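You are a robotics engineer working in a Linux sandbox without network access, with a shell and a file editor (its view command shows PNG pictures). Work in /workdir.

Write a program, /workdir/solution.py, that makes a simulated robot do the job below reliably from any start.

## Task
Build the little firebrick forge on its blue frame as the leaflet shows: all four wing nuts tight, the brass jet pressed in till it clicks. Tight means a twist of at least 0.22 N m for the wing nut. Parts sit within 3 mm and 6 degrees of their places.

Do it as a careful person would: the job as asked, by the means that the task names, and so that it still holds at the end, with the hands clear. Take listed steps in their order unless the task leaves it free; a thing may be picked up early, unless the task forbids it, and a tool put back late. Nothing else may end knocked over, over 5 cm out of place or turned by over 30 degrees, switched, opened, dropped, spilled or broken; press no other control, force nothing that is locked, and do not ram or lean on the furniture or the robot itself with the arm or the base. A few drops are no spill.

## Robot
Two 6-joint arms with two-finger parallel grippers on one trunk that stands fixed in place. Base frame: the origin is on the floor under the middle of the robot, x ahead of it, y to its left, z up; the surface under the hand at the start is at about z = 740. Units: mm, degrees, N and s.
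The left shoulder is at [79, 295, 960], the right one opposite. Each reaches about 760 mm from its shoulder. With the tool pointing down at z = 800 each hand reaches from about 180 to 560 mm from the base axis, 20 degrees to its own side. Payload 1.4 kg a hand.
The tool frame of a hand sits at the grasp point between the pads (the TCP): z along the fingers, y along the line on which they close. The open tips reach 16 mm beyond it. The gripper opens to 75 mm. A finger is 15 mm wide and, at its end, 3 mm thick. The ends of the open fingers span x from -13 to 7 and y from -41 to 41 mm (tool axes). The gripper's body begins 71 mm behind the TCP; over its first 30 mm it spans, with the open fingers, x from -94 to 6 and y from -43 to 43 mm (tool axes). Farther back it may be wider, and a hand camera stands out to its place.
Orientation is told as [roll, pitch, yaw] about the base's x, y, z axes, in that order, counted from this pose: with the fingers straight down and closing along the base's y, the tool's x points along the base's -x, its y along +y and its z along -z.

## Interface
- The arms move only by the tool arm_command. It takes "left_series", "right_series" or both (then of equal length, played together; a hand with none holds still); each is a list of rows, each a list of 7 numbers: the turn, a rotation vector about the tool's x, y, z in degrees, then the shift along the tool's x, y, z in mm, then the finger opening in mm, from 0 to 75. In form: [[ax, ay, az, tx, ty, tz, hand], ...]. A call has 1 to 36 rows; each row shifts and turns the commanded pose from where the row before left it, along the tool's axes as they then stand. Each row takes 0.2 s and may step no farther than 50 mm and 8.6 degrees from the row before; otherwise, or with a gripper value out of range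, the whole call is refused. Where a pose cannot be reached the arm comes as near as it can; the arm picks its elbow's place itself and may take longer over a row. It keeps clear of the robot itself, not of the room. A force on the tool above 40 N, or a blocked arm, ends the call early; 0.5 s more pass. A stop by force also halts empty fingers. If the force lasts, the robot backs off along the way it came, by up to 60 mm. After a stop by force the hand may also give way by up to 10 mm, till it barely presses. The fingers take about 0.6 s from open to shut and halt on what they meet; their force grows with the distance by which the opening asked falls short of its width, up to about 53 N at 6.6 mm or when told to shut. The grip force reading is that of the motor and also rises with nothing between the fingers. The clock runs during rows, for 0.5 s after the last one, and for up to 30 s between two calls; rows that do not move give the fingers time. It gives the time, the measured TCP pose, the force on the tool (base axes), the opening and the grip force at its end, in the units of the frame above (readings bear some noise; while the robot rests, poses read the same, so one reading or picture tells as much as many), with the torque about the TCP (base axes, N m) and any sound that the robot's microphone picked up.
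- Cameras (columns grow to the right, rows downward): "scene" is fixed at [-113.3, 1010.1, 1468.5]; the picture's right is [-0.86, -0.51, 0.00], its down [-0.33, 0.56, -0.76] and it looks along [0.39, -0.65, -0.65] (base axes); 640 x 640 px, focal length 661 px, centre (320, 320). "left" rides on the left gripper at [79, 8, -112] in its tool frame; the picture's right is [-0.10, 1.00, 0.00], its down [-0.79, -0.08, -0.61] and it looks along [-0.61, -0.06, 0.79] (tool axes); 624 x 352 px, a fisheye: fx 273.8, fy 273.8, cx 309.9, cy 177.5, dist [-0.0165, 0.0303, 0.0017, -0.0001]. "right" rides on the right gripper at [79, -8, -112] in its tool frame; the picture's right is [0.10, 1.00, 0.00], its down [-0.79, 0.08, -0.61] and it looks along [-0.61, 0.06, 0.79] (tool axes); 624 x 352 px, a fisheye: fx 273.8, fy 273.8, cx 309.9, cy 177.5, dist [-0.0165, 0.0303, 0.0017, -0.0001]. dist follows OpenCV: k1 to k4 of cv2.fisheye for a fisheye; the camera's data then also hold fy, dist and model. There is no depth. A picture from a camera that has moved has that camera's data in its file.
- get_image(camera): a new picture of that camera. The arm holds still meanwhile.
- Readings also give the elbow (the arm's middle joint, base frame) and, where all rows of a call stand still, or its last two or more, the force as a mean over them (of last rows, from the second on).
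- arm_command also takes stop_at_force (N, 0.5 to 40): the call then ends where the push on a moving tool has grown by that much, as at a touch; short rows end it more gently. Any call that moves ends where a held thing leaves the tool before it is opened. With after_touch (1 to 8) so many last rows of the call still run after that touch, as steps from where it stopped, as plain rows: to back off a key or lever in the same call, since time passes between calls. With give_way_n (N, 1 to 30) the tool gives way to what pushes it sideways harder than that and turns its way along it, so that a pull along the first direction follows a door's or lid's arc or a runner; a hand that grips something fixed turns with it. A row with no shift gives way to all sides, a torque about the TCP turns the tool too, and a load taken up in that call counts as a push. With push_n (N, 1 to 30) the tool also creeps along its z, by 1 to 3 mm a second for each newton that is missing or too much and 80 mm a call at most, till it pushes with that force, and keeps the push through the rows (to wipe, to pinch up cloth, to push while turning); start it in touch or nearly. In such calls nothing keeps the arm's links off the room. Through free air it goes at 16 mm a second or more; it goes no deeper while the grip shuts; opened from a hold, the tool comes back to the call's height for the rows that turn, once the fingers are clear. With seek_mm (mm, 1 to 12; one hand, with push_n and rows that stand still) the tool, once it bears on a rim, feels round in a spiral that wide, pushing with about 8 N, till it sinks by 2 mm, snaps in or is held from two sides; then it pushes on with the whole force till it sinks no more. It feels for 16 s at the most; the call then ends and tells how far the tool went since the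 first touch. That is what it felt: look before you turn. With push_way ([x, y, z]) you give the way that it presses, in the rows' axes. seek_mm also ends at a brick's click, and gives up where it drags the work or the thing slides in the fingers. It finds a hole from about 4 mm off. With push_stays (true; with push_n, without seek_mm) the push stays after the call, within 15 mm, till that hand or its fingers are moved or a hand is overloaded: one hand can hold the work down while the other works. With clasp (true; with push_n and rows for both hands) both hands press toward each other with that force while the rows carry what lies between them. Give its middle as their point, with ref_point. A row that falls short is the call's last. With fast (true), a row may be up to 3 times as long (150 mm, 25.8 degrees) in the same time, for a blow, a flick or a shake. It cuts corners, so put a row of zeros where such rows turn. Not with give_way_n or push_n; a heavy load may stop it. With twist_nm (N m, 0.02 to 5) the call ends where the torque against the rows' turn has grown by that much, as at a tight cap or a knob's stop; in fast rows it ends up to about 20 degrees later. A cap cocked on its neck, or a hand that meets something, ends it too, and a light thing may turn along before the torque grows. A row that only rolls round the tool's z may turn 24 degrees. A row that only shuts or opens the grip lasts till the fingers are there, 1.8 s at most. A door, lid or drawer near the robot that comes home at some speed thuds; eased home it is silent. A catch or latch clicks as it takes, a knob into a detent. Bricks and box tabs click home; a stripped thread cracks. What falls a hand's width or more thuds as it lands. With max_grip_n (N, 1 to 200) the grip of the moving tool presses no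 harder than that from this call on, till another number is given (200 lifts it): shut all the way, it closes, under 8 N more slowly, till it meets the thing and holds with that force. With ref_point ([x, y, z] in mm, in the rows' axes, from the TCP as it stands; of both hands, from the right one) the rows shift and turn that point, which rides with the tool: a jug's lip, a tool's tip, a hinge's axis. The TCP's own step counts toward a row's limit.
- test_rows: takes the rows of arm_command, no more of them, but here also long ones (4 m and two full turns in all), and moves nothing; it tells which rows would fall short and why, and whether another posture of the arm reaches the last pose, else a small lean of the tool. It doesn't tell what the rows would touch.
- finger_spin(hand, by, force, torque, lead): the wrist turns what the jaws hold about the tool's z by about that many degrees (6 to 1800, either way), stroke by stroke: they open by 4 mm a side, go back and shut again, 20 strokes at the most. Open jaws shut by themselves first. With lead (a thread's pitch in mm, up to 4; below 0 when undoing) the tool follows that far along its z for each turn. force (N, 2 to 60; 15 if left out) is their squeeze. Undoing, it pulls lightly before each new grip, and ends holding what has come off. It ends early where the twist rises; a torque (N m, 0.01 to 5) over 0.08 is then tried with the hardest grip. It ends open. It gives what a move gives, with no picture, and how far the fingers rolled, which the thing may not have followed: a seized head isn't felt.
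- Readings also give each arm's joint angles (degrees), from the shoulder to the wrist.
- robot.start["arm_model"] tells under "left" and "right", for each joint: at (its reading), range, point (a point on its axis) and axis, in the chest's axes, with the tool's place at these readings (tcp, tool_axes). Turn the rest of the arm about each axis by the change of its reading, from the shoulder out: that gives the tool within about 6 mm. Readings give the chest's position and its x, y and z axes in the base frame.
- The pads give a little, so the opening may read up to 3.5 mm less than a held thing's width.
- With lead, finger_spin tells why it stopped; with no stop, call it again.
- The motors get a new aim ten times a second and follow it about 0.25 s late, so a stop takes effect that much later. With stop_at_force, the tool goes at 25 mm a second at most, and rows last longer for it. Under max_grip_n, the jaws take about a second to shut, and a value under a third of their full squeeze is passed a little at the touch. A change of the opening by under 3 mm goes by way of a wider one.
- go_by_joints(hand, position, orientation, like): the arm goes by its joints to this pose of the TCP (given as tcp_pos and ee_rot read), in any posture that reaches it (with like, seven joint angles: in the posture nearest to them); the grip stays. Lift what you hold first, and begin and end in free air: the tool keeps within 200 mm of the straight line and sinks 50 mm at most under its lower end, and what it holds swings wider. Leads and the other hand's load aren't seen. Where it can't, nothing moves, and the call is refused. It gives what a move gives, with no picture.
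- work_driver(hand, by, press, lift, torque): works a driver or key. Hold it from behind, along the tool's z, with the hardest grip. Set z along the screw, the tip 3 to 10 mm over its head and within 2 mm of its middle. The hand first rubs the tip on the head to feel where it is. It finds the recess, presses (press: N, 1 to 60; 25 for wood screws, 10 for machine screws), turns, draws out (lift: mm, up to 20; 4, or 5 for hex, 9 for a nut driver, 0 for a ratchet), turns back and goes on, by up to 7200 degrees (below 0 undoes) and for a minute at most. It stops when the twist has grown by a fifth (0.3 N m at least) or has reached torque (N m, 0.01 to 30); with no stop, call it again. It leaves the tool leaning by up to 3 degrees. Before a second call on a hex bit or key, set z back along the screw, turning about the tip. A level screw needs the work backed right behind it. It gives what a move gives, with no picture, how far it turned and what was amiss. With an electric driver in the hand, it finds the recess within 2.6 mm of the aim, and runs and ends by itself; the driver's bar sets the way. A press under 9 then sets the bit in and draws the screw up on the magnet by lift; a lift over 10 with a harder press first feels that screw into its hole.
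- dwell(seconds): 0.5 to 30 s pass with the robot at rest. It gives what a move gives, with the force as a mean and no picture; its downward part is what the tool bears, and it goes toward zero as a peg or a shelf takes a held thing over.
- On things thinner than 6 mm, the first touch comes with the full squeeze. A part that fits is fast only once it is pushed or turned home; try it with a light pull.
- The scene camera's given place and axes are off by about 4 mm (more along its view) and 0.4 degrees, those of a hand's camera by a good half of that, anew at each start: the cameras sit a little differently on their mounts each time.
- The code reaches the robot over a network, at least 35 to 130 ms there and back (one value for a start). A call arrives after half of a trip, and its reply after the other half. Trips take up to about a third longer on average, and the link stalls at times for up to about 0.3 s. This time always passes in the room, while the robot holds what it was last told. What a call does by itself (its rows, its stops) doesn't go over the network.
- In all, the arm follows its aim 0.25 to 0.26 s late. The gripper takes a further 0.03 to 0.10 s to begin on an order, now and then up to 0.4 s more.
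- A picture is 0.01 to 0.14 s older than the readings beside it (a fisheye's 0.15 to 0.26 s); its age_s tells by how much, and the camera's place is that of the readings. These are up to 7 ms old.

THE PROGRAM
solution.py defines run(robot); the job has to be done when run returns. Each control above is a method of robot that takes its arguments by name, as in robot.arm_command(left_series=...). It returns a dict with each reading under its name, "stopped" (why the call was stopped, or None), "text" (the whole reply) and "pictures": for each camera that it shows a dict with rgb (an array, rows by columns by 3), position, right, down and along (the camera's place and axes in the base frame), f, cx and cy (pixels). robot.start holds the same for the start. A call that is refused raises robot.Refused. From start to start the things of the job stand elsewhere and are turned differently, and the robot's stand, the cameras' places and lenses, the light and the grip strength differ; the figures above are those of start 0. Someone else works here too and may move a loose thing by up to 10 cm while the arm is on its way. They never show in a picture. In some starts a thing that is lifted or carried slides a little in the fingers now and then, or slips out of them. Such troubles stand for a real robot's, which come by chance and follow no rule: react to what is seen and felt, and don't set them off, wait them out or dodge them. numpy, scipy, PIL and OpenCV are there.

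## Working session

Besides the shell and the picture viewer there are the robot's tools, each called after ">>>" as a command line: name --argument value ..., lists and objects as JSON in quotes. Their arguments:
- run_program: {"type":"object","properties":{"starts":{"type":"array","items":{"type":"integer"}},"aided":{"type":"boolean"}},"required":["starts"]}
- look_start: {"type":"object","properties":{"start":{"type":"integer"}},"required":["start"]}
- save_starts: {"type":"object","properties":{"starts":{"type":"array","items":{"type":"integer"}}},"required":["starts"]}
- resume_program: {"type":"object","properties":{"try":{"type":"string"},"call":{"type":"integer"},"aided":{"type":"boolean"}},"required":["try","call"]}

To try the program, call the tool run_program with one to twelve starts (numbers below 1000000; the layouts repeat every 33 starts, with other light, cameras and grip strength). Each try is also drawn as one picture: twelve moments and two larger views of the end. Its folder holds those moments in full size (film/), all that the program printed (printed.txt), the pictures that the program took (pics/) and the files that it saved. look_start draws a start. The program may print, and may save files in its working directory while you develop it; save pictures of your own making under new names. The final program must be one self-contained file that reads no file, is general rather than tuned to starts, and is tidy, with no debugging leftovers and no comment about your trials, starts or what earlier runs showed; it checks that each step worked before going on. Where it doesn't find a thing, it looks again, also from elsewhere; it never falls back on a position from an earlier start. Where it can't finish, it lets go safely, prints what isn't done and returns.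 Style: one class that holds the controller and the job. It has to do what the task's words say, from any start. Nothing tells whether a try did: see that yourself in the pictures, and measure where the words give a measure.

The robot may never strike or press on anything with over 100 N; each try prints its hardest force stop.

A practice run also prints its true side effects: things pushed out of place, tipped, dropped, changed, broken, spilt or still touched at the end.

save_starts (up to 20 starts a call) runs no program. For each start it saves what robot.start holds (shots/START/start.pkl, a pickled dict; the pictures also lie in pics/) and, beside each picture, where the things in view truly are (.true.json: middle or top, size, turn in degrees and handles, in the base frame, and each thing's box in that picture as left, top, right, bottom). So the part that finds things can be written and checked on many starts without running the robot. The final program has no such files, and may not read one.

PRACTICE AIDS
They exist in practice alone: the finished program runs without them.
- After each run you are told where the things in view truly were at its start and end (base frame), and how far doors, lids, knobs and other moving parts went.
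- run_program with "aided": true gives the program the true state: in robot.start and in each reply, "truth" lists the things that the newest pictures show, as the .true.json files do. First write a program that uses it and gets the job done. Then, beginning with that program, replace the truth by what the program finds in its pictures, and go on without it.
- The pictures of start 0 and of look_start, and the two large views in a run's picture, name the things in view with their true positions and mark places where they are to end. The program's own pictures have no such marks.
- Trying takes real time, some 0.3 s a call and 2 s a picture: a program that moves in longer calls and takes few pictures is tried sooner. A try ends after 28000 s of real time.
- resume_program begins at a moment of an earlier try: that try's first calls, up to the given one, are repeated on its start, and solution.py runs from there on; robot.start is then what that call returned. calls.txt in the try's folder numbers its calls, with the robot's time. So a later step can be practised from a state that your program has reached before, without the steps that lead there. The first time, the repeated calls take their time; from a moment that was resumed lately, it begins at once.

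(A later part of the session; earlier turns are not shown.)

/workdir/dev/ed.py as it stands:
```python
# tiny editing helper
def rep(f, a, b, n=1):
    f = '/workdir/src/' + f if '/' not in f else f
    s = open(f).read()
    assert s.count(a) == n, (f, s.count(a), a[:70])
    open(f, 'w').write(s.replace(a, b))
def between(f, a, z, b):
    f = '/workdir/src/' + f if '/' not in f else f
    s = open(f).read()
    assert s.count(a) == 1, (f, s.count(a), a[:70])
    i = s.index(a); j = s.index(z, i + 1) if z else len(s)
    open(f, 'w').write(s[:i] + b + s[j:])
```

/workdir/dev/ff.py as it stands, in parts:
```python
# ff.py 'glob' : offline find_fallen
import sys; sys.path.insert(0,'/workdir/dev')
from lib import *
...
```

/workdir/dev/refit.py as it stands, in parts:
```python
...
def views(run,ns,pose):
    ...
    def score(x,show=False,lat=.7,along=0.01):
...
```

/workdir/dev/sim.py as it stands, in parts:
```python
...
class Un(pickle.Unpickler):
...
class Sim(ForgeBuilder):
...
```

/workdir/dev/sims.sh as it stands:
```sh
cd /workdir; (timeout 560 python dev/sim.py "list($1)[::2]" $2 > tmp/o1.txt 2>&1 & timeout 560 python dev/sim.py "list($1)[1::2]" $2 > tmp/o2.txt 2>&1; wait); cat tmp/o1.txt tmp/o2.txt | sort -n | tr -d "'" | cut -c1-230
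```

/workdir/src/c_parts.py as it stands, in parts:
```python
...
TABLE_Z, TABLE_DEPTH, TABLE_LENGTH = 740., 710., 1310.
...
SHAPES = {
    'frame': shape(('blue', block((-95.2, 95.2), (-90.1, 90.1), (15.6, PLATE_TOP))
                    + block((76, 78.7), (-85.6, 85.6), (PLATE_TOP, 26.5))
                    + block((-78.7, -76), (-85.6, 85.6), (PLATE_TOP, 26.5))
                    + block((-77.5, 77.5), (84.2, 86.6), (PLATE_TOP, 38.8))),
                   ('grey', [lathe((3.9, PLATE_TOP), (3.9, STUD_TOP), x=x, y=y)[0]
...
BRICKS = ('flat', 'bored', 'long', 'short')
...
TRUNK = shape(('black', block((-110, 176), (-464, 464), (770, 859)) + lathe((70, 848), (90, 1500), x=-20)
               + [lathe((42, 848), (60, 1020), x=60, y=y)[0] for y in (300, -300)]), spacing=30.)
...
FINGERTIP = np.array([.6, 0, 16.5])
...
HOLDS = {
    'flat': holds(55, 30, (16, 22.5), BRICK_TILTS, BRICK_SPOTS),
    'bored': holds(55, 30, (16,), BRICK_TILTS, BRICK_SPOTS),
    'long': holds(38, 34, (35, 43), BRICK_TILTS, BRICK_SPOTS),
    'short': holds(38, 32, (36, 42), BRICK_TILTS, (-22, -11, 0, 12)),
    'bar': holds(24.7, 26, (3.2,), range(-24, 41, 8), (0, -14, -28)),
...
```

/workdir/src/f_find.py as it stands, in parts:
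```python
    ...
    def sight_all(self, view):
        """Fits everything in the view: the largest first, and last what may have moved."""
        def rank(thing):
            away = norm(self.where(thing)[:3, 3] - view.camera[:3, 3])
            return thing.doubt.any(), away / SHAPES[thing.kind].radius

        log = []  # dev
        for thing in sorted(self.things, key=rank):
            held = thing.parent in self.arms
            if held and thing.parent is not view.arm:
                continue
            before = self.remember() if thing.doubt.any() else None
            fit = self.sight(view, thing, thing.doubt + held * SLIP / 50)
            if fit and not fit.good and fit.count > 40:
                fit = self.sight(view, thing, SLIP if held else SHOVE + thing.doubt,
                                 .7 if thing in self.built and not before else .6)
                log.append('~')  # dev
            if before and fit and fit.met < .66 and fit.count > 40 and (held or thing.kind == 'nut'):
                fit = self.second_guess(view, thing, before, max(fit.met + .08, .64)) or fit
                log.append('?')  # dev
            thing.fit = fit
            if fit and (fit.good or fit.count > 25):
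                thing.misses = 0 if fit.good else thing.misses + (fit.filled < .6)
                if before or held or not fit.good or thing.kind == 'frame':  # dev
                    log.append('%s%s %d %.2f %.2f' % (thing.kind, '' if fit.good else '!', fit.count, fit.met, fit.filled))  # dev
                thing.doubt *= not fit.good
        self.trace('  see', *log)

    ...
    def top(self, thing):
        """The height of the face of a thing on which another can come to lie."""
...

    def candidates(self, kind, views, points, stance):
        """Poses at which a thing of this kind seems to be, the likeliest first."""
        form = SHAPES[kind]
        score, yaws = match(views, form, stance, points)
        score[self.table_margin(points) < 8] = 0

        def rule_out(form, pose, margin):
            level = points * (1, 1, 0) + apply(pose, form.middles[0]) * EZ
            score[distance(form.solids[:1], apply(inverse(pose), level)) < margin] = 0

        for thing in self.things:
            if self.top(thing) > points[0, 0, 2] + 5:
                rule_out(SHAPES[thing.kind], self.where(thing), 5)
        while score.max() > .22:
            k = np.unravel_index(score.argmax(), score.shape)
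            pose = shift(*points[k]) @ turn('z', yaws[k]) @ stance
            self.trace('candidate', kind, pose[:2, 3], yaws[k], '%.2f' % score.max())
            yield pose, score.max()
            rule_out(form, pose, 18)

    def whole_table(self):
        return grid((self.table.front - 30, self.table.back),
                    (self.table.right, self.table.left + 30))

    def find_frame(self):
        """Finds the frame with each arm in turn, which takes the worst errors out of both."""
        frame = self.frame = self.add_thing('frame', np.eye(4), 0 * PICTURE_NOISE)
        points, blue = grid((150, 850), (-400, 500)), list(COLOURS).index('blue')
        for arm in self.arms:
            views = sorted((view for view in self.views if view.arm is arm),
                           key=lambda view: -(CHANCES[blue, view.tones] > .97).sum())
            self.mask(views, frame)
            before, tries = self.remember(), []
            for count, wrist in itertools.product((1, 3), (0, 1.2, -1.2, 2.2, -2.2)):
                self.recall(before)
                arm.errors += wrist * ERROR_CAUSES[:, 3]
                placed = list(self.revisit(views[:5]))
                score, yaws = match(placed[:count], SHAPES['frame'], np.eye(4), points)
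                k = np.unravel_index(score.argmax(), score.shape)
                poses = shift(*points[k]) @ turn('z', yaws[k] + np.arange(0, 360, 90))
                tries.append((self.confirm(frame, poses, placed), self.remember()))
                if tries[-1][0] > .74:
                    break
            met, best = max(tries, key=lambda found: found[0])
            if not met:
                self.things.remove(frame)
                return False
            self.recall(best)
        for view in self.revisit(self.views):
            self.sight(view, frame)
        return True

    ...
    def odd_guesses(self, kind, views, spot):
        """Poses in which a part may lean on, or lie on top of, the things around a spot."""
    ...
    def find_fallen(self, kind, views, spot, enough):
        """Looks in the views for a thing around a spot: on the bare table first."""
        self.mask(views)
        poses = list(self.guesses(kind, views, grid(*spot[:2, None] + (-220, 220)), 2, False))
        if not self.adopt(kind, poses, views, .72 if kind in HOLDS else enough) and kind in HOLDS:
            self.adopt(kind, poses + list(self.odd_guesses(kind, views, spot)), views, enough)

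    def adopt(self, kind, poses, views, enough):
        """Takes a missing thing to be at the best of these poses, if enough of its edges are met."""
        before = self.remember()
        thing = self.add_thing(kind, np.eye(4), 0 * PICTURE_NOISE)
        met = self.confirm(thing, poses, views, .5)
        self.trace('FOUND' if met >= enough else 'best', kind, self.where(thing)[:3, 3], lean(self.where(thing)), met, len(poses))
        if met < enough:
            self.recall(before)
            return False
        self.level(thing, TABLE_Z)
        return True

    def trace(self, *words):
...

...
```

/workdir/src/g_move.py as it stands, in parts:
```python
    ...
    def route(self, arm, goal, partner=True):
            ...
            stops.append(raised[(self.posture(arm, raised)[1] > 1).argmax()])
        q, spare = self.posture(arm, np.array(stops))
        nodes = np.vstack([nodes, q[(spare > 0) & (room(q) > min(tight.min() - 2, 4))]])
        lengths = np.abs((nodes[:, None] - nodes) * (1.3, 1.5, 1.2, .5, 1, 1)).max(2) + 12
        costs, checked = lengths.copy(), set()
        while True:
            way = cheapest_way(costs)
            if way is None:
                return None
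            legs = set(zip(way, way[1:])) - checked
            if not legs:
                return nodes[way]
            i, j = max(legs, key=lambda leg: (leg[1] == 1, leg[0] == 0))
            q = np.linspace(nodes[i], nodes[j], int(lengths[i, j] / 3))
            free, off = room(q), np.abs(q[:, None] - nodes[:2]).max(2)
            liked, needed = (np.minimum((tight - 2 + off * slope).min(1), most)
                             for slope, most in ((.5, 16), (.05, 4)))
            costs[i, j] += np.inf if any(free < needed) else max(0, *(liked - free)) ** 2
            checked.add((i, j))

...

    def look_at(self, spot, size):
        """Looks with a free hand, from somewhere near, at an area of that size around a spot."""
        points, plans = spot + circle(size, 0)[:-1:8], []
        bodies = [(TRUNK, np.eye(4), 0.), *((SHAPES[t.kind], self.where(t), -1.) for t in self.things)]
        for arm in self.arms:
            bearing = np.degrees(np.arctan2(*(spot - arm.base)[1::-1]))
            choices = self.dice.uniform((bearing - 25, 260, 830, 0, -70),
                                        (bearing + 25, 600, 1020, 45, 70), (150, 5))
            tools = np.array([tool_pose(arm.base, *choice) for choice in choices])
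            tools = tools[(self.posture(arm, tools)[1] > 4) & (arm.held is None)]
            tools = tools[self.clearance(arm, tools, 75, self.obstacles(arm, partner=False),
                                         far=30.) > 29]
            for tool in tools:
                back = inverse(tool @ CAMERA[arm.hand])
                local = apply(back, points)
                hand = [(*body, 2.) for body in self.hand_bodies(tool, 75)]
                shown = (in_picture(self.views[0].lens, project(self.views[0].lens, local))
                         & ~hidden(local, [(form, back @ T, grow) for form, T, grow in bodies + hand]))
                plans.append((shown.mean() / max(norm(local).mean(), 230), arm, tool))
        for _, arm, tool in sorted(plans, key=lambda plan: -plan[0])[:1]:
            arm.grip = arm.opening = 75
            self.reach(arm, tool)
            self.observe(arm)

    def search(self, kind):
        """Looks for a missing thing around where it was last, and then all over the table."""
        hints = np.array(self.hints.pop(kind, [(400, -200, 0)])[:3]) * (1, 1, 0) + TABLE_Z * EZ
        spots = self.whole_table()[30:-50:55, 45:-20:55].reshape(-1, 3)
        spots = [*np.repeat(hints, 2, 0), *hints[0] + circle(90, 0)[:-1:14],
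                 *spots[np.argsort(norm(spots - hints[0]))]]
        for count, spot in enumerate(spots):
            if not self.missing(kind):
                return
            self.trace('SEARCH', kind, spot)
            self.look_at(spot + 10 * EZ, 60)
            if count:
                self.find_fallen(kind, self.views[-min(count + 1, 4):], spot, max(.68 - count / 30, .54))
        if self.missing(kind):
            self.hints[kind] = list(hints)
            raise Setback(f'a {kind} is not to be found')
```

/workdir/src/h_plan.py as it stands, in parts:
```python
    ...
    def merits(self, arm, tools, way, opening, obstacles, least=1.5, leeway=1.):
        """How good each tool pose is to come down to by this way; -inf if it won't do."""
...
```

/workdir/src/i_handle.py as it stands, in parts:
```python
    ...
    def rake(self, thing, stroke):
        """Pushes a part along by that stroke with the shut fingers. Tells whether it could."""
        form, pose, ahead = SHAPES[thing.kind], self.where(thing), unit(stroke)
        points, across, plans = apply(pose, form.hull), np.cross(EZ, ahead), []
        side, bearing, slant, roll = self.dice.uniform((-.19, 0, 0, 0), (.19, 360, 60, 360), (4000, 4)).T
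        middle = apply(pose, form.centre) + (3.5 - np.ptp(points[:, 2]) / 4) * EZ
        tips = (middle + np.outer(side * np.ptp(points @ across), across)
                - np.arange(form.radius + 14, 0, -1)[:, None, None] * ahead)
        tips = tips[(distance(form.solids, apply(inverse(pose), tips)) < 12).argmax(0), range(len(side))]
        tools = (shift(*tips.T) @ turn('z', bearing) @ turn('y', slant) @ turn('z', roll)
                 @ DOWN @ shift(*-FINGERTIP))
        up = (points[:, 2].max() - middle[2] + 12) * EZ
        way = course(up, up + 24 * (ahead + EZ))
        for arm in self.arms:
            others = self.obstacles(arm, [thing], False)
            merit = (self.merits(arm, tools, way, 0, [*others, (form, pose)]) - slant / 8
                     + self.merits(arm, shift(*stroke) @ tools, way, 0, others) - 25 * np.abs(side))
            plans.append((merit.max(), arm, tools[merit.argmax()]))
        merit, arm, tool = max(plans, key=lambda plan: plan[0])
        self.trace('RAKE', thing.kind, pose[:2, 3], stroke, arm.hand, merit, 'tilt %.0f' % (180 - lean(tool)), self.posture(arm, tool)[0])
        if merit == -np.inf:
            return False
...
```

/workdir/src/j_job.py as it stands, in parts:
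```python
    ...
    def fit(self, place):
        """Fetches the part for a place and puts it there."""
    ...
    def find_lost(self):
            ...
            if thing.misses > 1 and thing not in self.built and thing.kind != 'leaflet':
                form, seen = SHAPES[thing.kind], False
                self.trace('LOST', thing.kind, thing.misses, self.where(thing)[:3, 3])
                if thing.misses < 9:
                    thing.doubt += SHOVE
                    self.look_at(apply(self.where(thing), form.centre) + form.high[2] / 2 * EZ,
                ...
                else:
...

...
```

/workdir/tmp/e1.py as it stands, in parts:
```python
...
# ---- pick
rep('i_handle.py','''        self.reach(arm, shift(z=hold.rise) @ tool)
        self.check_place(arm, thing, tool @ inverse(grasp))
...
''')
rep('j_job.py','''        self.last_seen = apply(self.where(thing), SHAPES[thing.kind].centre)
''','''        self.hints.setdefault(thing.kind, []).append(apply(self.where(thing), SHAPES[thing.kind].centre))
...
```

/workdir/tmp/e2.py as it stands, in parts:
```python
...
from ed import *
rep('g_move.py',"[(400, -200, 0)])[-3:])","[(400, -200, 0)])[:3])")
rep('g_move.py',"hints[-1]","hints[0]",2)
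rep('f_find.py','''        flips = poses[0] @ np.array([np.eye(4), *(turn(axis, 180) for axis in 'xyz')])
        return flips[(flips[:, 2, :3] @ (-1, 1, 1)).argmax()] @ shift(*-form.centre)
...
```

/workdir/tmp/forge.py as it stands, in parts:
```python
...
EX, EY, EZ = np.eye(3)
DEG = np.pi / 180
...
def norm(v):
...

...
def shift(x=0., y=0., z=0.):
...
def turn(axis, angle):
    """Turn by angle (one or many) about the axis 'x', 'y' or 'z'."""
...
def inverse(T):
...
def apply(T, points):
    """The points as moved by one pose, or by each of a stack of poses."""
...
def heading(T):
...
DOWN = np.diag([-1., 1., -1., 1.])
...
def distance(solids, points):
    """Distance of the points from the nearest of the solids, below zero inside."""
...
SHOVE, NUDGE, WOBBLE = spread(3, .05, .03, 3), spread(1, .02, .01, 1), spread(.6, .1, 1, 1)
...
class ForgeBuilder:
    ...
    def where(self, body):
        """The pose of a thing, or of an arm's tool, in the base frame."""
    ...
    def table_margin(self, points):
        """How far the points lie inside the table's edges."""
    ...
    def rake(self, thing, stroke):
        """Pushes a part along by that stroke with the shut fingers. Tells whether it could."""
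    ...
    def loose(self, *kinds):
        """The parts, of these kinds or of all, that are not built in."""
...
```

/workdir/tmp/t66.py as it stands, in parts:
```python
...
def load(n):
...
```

View /workdir/tmp/m.png

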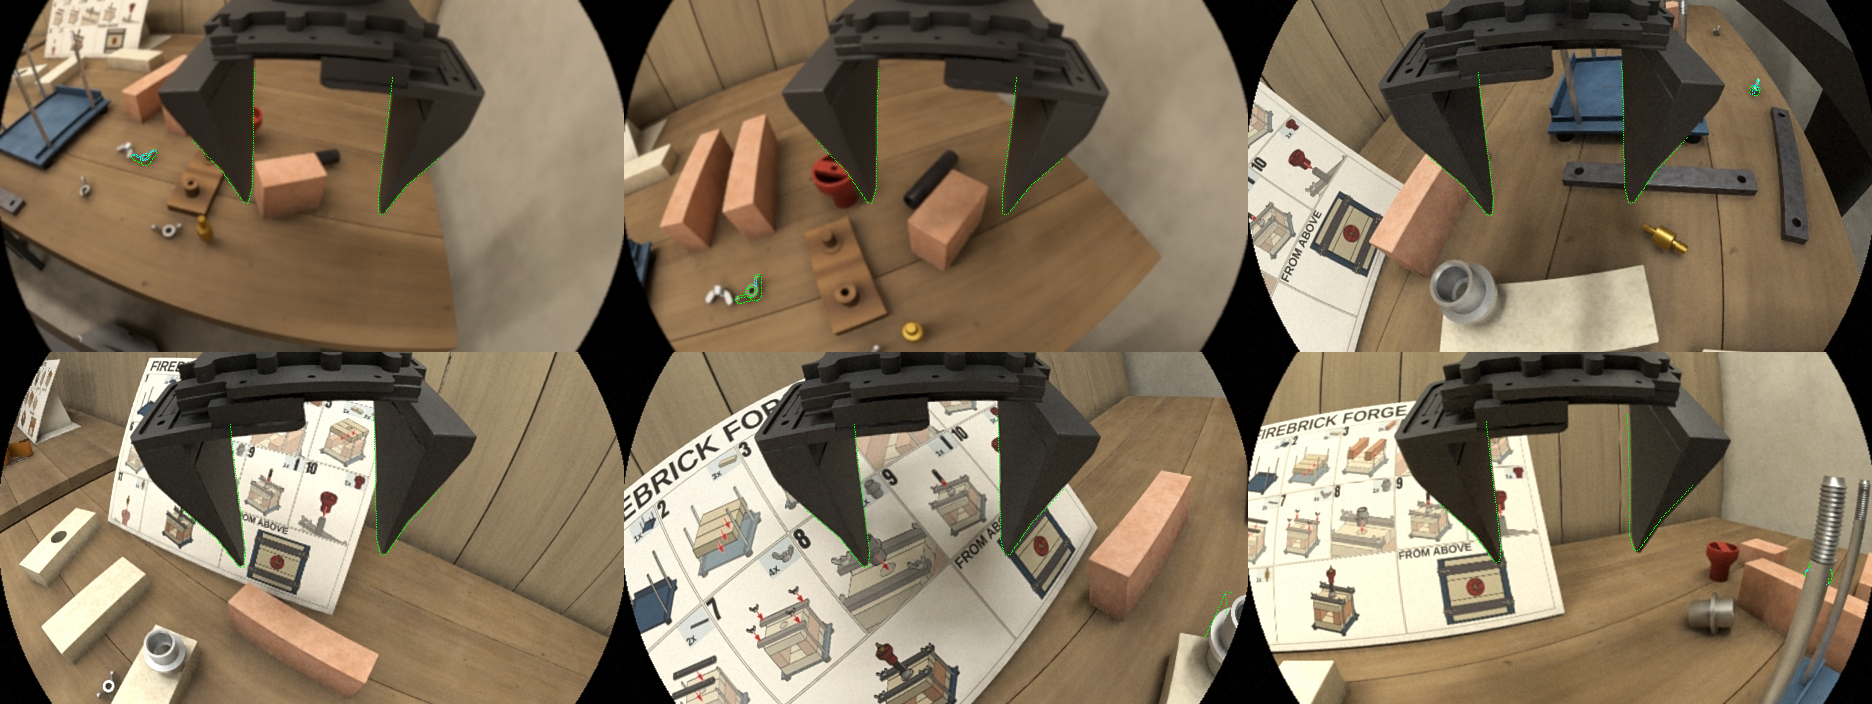

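```bash
cd /workdir && cat > tmp/e3.py <<'E'
import sys; sys.path.insert(0,'/workdir/dev')
from ed import *
between('f_find.py','''        score[self.table_margin(points) < 8] = 0
''','''    def whole_table''','''        borne = (self.table_margin(points) >= 8) & (points[..., 2] < TABLE_Z + 5)

        def covered(form, pose, margin):
            level = points * (1, 1, 0) + apply(pose, form.middles[0]) * EZ
            return distance(form.solids[:1], apply(inverse(pose), level)) < margin

        for thing in self.things:
            rise = self.top(thing) - points[0, 0, 2]
            if rise > -5:
                area = covered(SHAPES[thing.kind], self.where(thing), 5)
                score[area] *= rise < 5
                borne |= area
        score *= borne
        while score.max() > .22:
            k = np.unravel_index(score.argmax(), score.shape)
            pose = shift(*points[k]) @ turn('z', yaws[k]) @ stance
            self.trace('candidate', kind, pose[:2, 3], yaws[k], '%.2f' % score.max())
            yield pose, score.max()
            score[covered(form, pose, 18)] = score[k] = 0

''')
rep('g_move.py','''            choices = self.dice.uniform((bearing - 25, 260, 830, 0, -70),
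                                        (bearing + 25, 600, 1020, 45, 70), (150, 5))
''','''            choices = self.dice.uniform((bearing - 25, 220, spot[2] + 35, 0, -70),
                                        (bearing + 25, 620, 1020, 45, 70), (400, 5))
''')
rep('g_move.py','max(norm(local).mean(), 230), arm, tool))','max(norm(local).mean(), 150 + 1.3 * size), arm, tool))')
rep('g_move.py','''            if count:
                self.find_fallen(kind, self.views[-min(count + 1, 4):], spot, max(.68 - count / 30, .54))
''','''            if count:
                thing = self.find_fallen(kind, self.views[-min(count + 1, 4):], spot,
                                         max(.68 - count / 30, .54))
                if thing and not self.look_over(thing):
                    self.things.remove(thing)
''')
rep('g_move.py','''    def search(self''','''    def look_over(self, thing):
        """Takes a close look at a thing, and tells whether it is there."""
        form = SHAPES[thing.kind]
        thing.doubt, thing.fit = thing.doubt + SHOVE, None
        self.look_at(apply(self.where(thing), form.centre) + min(form.high[2] / 2, 30) * EZ,
                     form.radius / 2, thing)
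        return bool(thing.fit and thing.fit.good and thing.fit.met > .58)

    def search(self''')
rep('g_move.py','''    def look_at(self, spot, size):
''','''    def look_at(self, spot, size, but=None):
''')
rep('g_move.py','''        bodies = [(TRUNK, np.eye(4), 0.), *((SHAPES[t.kind], self.where(t), -1.) for t in self.things)]
''','''        bodies = [(TRUNK, np.eye(4), 0.),
                  *((SHAPES[t.kind], self.where(t), -1.) for t in self.things if t is not but)]
''')
rep('g_move.py','''apply(self.where(thing), form.centre) + min(form.high[2] / 2, 30) * EZ,
                     form.radius / 2, thing)''','''apply(self.where(thing), form.centre), form.radius / 2, thing)''')
between('j_job.py','''                form, seen = SHAPES[thing.kind], False
''','''                    thing.misses = 0''','''                self.trace('LOST', thing.kind, thing.misses, self.where(thing)[:3, 3])
                if thing.misses < 9 and self.look_over(thing) or thing is self.frame and self.built:
''')
between('f_find.py','''        if not self.adopt(kind, poses, views, .72''','''    def adopt''','''        if kind not in HOLDS:
            return self.adopt(kind, poses, views, enough)
        return (self.adopt(kind, poses, views, max(enough, .66 if kind in ('nut', 'nozzle') else .72))
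                or self.adopt(kind, [*poses, *self.odd_guesses(kind, views, spot)], views, enough))

''')
rep('f_find.py','''            return False
        self.level(thing, TABLE_Z)
        return True
''','''            return None
        self.level(thing, TABLE_Z)
        return thing
''')
E
python tmp/e3.py && python dev/ff.py '048_start132/ff_27[13].pkl' '048_start132/ff_5[45]*.pkl' '048_start134/ff_258.pkl' '048_start134/ff_633.pkl' '048_start136/ff_423.pkl' '048_start135/ff_1[17]*.pkl' '048_start135/ff_4[01]*.pkl' | tr -s ' ' | sed 's/\. / /g; s/\.\]/]/g; s/FOUND/F/g; s/.ff_/ /' | cut -c1-130; grep -h "jet" runs/048_start137/log.txt | head -8
```

```text
132 271 3 best nut [0 0 0] 0.00 0 28 | best nut [0 0 0] 0.00 0 76 4s
132 273 4 best nut [ 580 -174 740] 0.00 0.61 40 | best nut [ 580 -174 740] 0.00 0.61 80 6s
132 548 2 best nut [198 558 751] 126.86 0.58 36 | best nut [198 558 751] 126.86 0.58 76 4s
132 550 3 best nut [487 326 751] 123.02 0.55 28 | best nut [533 578 752] 128.54 0.59 68 4s
132 552 4 best nut [232 826 740] 0.00 0.54 40 | F nut [214 446 747] 88.36 0.64 80 4s
134 258 2 best nut [432 375 751] 125.95 0.54 40 | F nut [388 6 760] 0.00 0.70 100 4s
134 633 2 best nozzle [530 330 754] 74.15 0.55 50 | F nozzle [492 331 772] 0.00 0.74 103 13s
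135 119 2 best long [ 432 -320 740] 0.00 0.66 4 | F long [ 432 -320 740] 0.00 0.66 10 8s
135 173 2 F long [ 439 -300 758] 89.17 0.85 4 1s
135 407 2 best flat [0 0 0] 0.00 0 2 | F flat [ 741 -354 818] 83.01 0.64 8 3s
135 409 3 best flat [0 0 0] 0.00 0 3 | best flat [0 0 0] 0.00 0 11 4s
135 411 4 best flat [0 0 0] 0.00 0 2 | F flat [201 -51 786] 63.64 0.64 6 5s
135 415 2 F nut [ 422 -349 740] 0.00 0.78 40 1s
136 423 2 best nozzle [ 570 -104 767] 112.53 0.61 49 | F nozzle [ 536 -321 744] 32.84 0.66 119 12s
[21 21] candidate jet [202. 131.] 0.00 0.28
[21 21] confirm jet [202. 131.] 0.50
[21 21] SEARCH jet [ 400. -200.  740.]
[24 48] SEARCH jet [ 400. -200.  740.]
[26 50] candidate jet [ 593.2 -123.6] 260.00 0.22
[26 50] candidate jet [ 593.2 -123.6] 260.00 0.22
[26 50] confirm jet [ 593.2 -123.6] 0.23
[26 50] confirm jet [ 609.6 -119.9] 0.32
```

```bash
cd /workdir && sh dev/sims.sh 'range(33)' | sed 's/turn \[[^]]*\]//' | cut -c1-170
```

```text
0 [420.  19.] -90 19 ok parks [long, long, jet, nut, short, nut]  push [28, 37, 1, 28, 1, 10, 10, 10, 10] 32s
1 [423. -13.] -90 19 ok parks [flat, bar, flat, short]  push [28, 28, 1, 37, 19, 10, 10, 10, 10] 27s
2 [434.  38.] -90 19 ok parks [long, long, nut, nut]  push [28, 37, 1, 28, 1, 10, 10, 10, 10] 27s
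3 [374.  28.] -90 19 ok parks [long, jet, bar, long]  push [28, 10, 1, 1, 1, 10, 10, 10, 10] 28s
4 [403.  17.] 0 19 ok parks [bar, bar]  push [28, 19, 19, 1, 1, 10, 10, 37, 10] 23s
5 [441.  28.] 90 19 ok parks [long, short, bell, bar, bar, nut]  push [46, 1, 37, 1, 37, 10, 10, 10, 10] 28s
6 [413.  -3.] -90 19 ok parks [bar]  push [28, 28, 1, 46, 19, 10, 10, 10, 10] 24s
7 [433.  27.] -90 19 ok parks [bar, long, nut, nut]  push [28, 37, 1, 37, 1, 10, 10, 10, 10] 27s
8 [413.  28.] -90 19 ok parks [short, nut, bar, long]  push [28, 37, 10, 10, 1, 10, 10, 10, 10] 29s
9 [422.  -3.] -91 19 ok parks [long, bar, nut]  push [28, 28, 1, 37, 19, 10, 10, 10, 10] 24s
10 [372.  68.] -90 19 ok parks [nozzle, nut, nut, bar, bar, long, long]  push [28, 19, 19, 1, 1, 10, 10, 10, 10] 32s
11 [381.   6.] -180 19 ok parks [nut, bar, bar, long, bored]  push [28, 1, 1, 19, 19, 10, 10, 10, 28] 24s
12 [413.   8.] -90 19 ok parks [long, bar, long, nut]  push [28, 28, 1, 37, 19, 10, 10, 10, 10] 27s
13 [412.  27.] -90 19 ok parks [bar, bar, long]  push [28, 28, 1, 46, 19, 10, 10, 10, 10] 26s
14 [421.  19.] -90 19 ok parks [long, long, nut, short, nut]  push [28, 46, 10, 28, 1, 10, 10, 10, 10] 28s
15 [412.  27.] -90 19 ok parks [long, nut, nut, bar, bar, nut]  push [28, 28, 1, 46, 19, 10, 10, 10, 10] 29s
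16 [383.  37.] -180 19 ok parks [long, short, nozzle, nut, bar, bar, long, nut]  push [28, 1, 1, 19, 19, 10, 10, 10, 19] 30s
17 [384.  57.] -180 19 ok parks [long, jet, bar, bar, bar, nut]  push [28, 1, 1, 19, 19, 10, 19, 10, 19] 27s
18 [434. -10.] -93 19 ok parks [flat, bar, long]  push [28, 28, 1, 46, 19, 10, 10, 10, 10] 23s
19 [409.  38.] 90 19 ok parks [nut, bar, bar, bar, bar, bar]  push [37, 19, 46, 1, 28, 10, 10, 10, 10] 32s
20 [383. -13.] 172 19 ok parks [bar, bar]  push [28, 1, 1, 19, 19, 19, 28, 10, 19] 26s
21 [412.  58.] -90 19 ok parks [nut, bar, bar, long, short]  push [28, 37, 10, 10, 1, 10, 10, 10, 10] 30s
22 [414.  37.] 0 19 ok parks [bar, bar, nut, short, nut]  push [10, 19, 28, 1, 1, 10, 10, 37, 10] 28s
23 [413. -13.] 90 19 ok parks [bar, bar]  push [37, 19, 37, 1, 10, 10, 10, 10, 10] 23s
24 [431.   7.] -90 19 ok parks [bar, bar, short]  push [28, 37, 1, 37, 1, 19, 10, 10, 10] 23s
25 [413.  38.] -90 19 ok parks [nut, bar, nut, long, long]  push [28, 37, 10, 46, 19, 10, 10, 10, 10] 29s
26 [440.  19.] -90 19 ok parks [long, nut, nut, short]  push [28, 46, 1, 37, 1, 10, 10, 10, 10] 26s
27 [440.  19.] -90 19 ok parks [long, long, bar]  push [28, 37, 1, 37, 1, 10, 10, 10, 10] 22s
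28 [402. -11.] -90 10 no way to bring a bar to its place @[build, fit, fetch] RAKE bar [201.54  -4.14] [ 32.39 -78.59   0.  ] left -inf tilt 17 [-41 parks [flat, nut, bar
29 [412. -13.] -91 19 ok parks [bar, bar, short]  push [28, 19, 1, 37, 19, 10, 10, 10, 10] 26s
30 [354.  58.] -90 19 ok parks [nut, nut, bar, bar, nut]  push [28, 19, 19, 1, 1, 10, 10, 10, 10] 34s
31 [404.  58.] -90 19 ok parks [long, short, nut, nut, nut, bar, bar, bar, bar, bored]  push [28, 28, 10, 10, 1, 10, 10, 10, 10] 36s
32 [414.  38.] -90 19 ok parks [nut, bar, bar, long, flat]  push [28, 37, 1, 46, 19, 10, 10, 10, 10] 29s
```

```bash
cd /workdir && cat > tmp/e4.py <<'E'
import sys; sys.path.insert(0,'/workdir/dev')
from ed import *
rep('i_handle.py','''        side, bearing, slant, roll = self.dice.uniform((-.19, 0, 0, 0), (.19, 360, 60, 360), (4000, 4)).T
''','''        side, cant, yaw, tilt = np.mgrid[-.18:.19:.09, -40:42:4, 0:360:45, -48:49:12].reshape(4, -1)
''')
rep('i_handle.py','''        tools = (shift(*tips.T) @ turn('z', bearing) @ turn('y', slant) @ turn('z', roll)
                 @ DOWN @ shift(*-FINGERTIP))
''','''        tools = (shift(*tips.T) @ turn('z', np.arctan2(ahead[1], ahead[0]) / DEG) @ turn('y', cant)
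                 @ turn('x', tilt) @ turn('z', yaw) @ DOWN @ shift(*-FINGERTIP))
''')
rep('i_handle.py','''            merit = (self.merits(arm, tools, way, 0, [*others, (form, pose)]) - slant / 8
                     + self.merits(arm, shift(*stroke) @ tools, way, 0, others) - 25 * np.abs(side))
''','''            merit = (self.merits(arm, tools, way, 0, [*others, (form, pose)]) - np.abs(cant) / 8
                     + self.merits(arm, shift(*stroke) @ tools, way, 0, others) - 25 * np.abs(side))
''')
rep('g_move.py','''                thing = self.find_fallen(kind, self.views[-min(count + 1, 4):], spot,
                                         max(.68 - count / 30, .54))
                if thing and not self.look_over(thing):
''','''                enough = max(.68 + .1 * (kind in BRICKS) - count / 30, .54)
                thing = self.find_fallen(kind, self.views[-min(count + 1, 4):], spot, enough)
                if thing and not self.look_over(thing, max(enough - .03, .58)):
''')
rep('g_move.py','def look_over(self, thing):','def look_over(self, thing, enough=.58):')
rep('g_move.py','thing.fit.met > .58)','thing.fit.met > enough)')
E
python tmp/e4.py; for s in 0 1; do V=1 sh dev/sims.sh '[28,19]' $s | grep "RAKE\|parks" | cut -c1-200; done
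```

```text
RAKE bar [201.54  -4.14] [ 31.77 -31.87   0.  ] left -inf tilt 59 [-47.32  37.94 148.49 -49.55 -47.83   1.3 ]
RAKE bar [201.54  -4.14] [ 32.39 -78.59   0.  ] left -inf tilt 59 [-42.58  39.21 129.36   1.84 -60.17 -40.01]
RAKE bar [201.54  -4.14] [ 41.54 -17.29   0.  ] left -inf tilt 59 [-56.8   42.78 158.72 -79.18 -23.13  26.45]
RAKE bar [201.54  -4.14] [ 49.95 120.02   0.  ] left -inf tilt 59 [-94.39  56.31  90.13  51.14  55.69 152.18]
RAKE bar [201.54  -4.14] [31.87 31.77  0.  ] left -inf tilt 59 [-93.27  38.59 131.85 -10.34  55.77 108.22]
RAKE bar [201.54  -4.14] [32.66 78.47  0.  ] left -inf tilt 59 [-94.39  56.31  90.13  51.14  55.69 152.18]
RAKE bar [201.54  -4.14] [41.6  17.15  0.  ] left -inf tilt 59 [-85.83  38.84 153.61 -61.56  38.56  70.31]
RAKE bar [201.54  -4.14] [42.46  0.    0.  ] left -inf tilt 59 [-71.85  44.29 161.06 -85.09   8.97  46.52]
RAKE bar [201.54  -4.14] [42.46  0.    0.  ] left -inf tilt 59 [-71.85  44.29 161.06 -85.09   8.97  46.52]
RAKE bar [201.54  -4.14] [42.46  0.    0.  ] left -inf tilt 59 [-71.85  44.29 161.06 -85.09   8.97  46.52]
RAKE bar [201.54  -4.14] [42.46  0.    0.  ] left -inf tilt 59 [-71.85  44.29 161.06 -85.09   8.97  46.52]
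RAKE bar [201.54  -4.14] [42.46  0.    0.  ] left -inf tilt 59 [-71.85  44.29 161.06 -85.09   8.97  46.52]
RAKE bar [201.54  -4.14] [45.   -0.08  0.  ] left -inf tilt 59 [-71.55  44.29 161.01 -85.07   8.62  46.3 ]
RAKE bar [201.54  -4.14] [60.21 60.    0.  ] left -inf tilt 59 [-93.27  38.59 131.85 -10.34  55.77 108.22]
RAKE bar [201.54  -4.14] [92.08 91.77  0.  ] left -inf tilt 59 [-93.27  38.59 131.85 -10.34  55.77 108.22]
RAKE bar [215.19  97.45] [28.81  0.    0.  ] left 14.4 tilt 4 [-45.63  27.38 129.56  28.9   -3.25  43.08]
19 [409.  38.] 90 19 ok parks [nut, bar, bar, bar, bar, bar] turn [25/14, 25/14, 25/14, 23/14, 21/22, 23/14] push [37, 19, 46, 1, 28, 10, 10, 10, 10] 35s
28 [402. -11.] -90 10 no way to bring a bar to its place @[build, fit, fetch] RAKE bar [201.54  -4.14] [ 32.39 -78.59   0.  ] left -inf tilt 59 [-42 parks [flat, nut, bar, bar, bar, bar, bar, bar, bar
RAKE bar [201.54  -4.14] [ 31.77 -31.87   0.  ] left -inf tilt 59 [-47.49  36.54 151.35 -50.31 -49.32   4.41]
RAKE bar [201.54  -4.14] [ 32.4  -78.58   0.  ] left -inf tilt 59 [-42.63  37.96 132.02   1.85 -61.79 -37.77]
RAKE bar [201.54  -4.14] [ 41.55 -17.29   0.  ] left -inf tilt 59 [-57.34  41.42 161.65 -80.03 -24.22  29.82]
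RAKE bar [201.54  -4.14] [ 49.94 120.02   0.  ] left -inf tilt 59 [-95.49  54.58  92.78  51.42  53.58 155.46]
RAKE bar [201.54  -4.14] [31.87 31.77  0.  ] left -inf tilt 59 [-94.62  36.56 133.61  -7.51  54.28 113.11]
RAKE bar [201.54  -4.14] [32.65 78.48  0.  ] left -inf tilt 59 [-95.49  54.58  92.78  51.42  53.58 155.46]
RAKE bar [201.54  -4.14] [41.6  17.15  0.  ] left -inf tilt 59 [-87.28  36.14 156.04 -59.38  37.9   74.76]
RAKE bar [201.54  -4.14] [42.46  0.    0.  ] left -inf tilt 59 [-72.99  42.4  163.94 -85.     8.35  50.24]
RAKE bar [201.54  -4.14] [42.46  0.    0.  ] left -inf tilt 59 [-72.99  42.4  163.94 -85.     8.35  50.24]
RAKE bar [201.54  -4.14] [42.46  0.    0.  ] left -inf tilt 59 [-72.99  42.4  163.94 -85.     8.35  50.24]
RAKE bar [201.54  -4.14] [42.46  0.    0.  ] left -inf tilt 59 [-72.99  42.4  163.94 -85.     8.35  50.24]
RAKE bar [201.54  -4.14] [42.46  0.    0.  ] left -inf tilt 59 [-72.99  42.4  163.94 -85.     8.35  50.24]
RAKE bar [201.54  -4.14] [45.   -0.07  0.  ] left -inf tilt 59 [-72.67  42.42 163.89 -85.01   8.01  50.02]
RAKE bar [201.54  -4.14] [60.2  60.01  0.  ] left -inf tilt 59 [-94.62  36.56 133.61  -7.51  54.28 113.11]
RAKE bar [201.54  -4.14] [92.07 91.78  0.  ] left -inf tilt 59 [-94.62  36.56 133.61  -7.51  54.28 113.11]
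RAKE bar [215.19  97.45] [28.81  0.    0.  ] left 14.3 tilt 4 [-45.91  23.58 132.33  27.23  -3.74  45.45]
19 [409.  39.] 89 19 ok parks [nut, bar, bar, bar, bar, bar] turn [25/14, 25/14, 25/14, 25/14, 19/22, 25/14] push [28, 19, 55, 1, 37, 10, 10, 10, 10] 37s
28 [402. -11.] -90 10 no way to bring a bar to its place @[build, fit, fetch] RAKE bar [201.54  -4.14] [ 32.4  -78.58   0.  ] left -inf tilt 59 [-42 parks [flat, nut, bar, bar, bar, bar, bar, bar, bar
```

```bash
cd /workdir && cat > tmp/t70.py <<'E'
import sys; sys.path.insert(0,'/workdir/dev')
from sim import *
b=Sim.__new__(Sim); b.__dict__=Un(open('/workdir/tmp/fail_28.pkl','rb')).load(); b.log=[]
t=b.loose('bar')[0]; print([(x.kind,b.where(x)[:2,3].round()) for x in b.loose()],heading(t.pose))
m=Sim.merits
def merits(s,arm,tools,way,o,obs,*a,**k):
    r=m(s,arm,tools,way,o,obs,*a,**k); r2=m(s,arm,tools,way,o,obs[:2]); r3=m(s,arm,tools,way,o,obs[:-1])
    side, cant, yaw, tilt = np.mgrid[-.18:.19:.09, -40:42:4, 0:360:45, -48:49:12].reshape(4, -1)
    print(arm.hand,[(x>-np.inf).sum() for x in(r,r2,r3)],sorted({(int(c),int(y),int(t)) for c,y,t,k in zip(cant,yaw,tilt,r) if k>-np.inf})[:25]); return r
Sim.merits=merits
b.rake(t,42*EX)
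E
python tmp/t70.py
```

```text
[('bar', array([202.,  -4.])), ('bell', array([ 541., -484.])), ('nozzle', array([ 428., -441.])), ('pipe', array([ 299., -369.])), ('jet', array([ 199., -160.])), ('nut', array([ 441., -376.])), ('nut', array([ 331., -463.])), ('nut', array([ 453., -320.])), ('nut', array([ 262., -146.]))] 85.43622798664435
left [np.int64(0), np.int64(98), np.int64(0)] []
left [np.int64(64), np.int64(843), np.int64(64)] [(0, 45, -36), (0, 45, -24), (4, 270, -48), (4, 270, -36), (4, 270, -24), (4, 270, -12), (4, 270, 0), (4, 270, 12), (8, 270, -48), (8, 270, -36), (8, 270, -24), (8, 270, -12), (8, 270, 0), (8, 270, 12), (8, 270, 24), (12, 270, -48), (12, 270, -36), (12, 270, -24), (12, 270, -12), (12, 270, 0), (12, 270, 12), (16, 270, 0), (16, 270, 12)]
right [np.int64(0), np.int64(86), np.int64(0)] []
right [np.int64(59), np.int64(863), np.int64(59)] [(4, 90, -12), (4, 90, 0), (4, 90, 12), (4, 90, 24), (4, 90, 36), (4, 90, 48), (8, 90, -12), (8, 90, 0), (8, 90, 12), (8, 90, 24), (8, 90, 36), (8, 90, 48), (12, 90, -24), (12, 90, -12), (12, 90, 0), (12, 90, 12), (12, 90, 24), (12, 90, 36), (12, 90, 48)]
```

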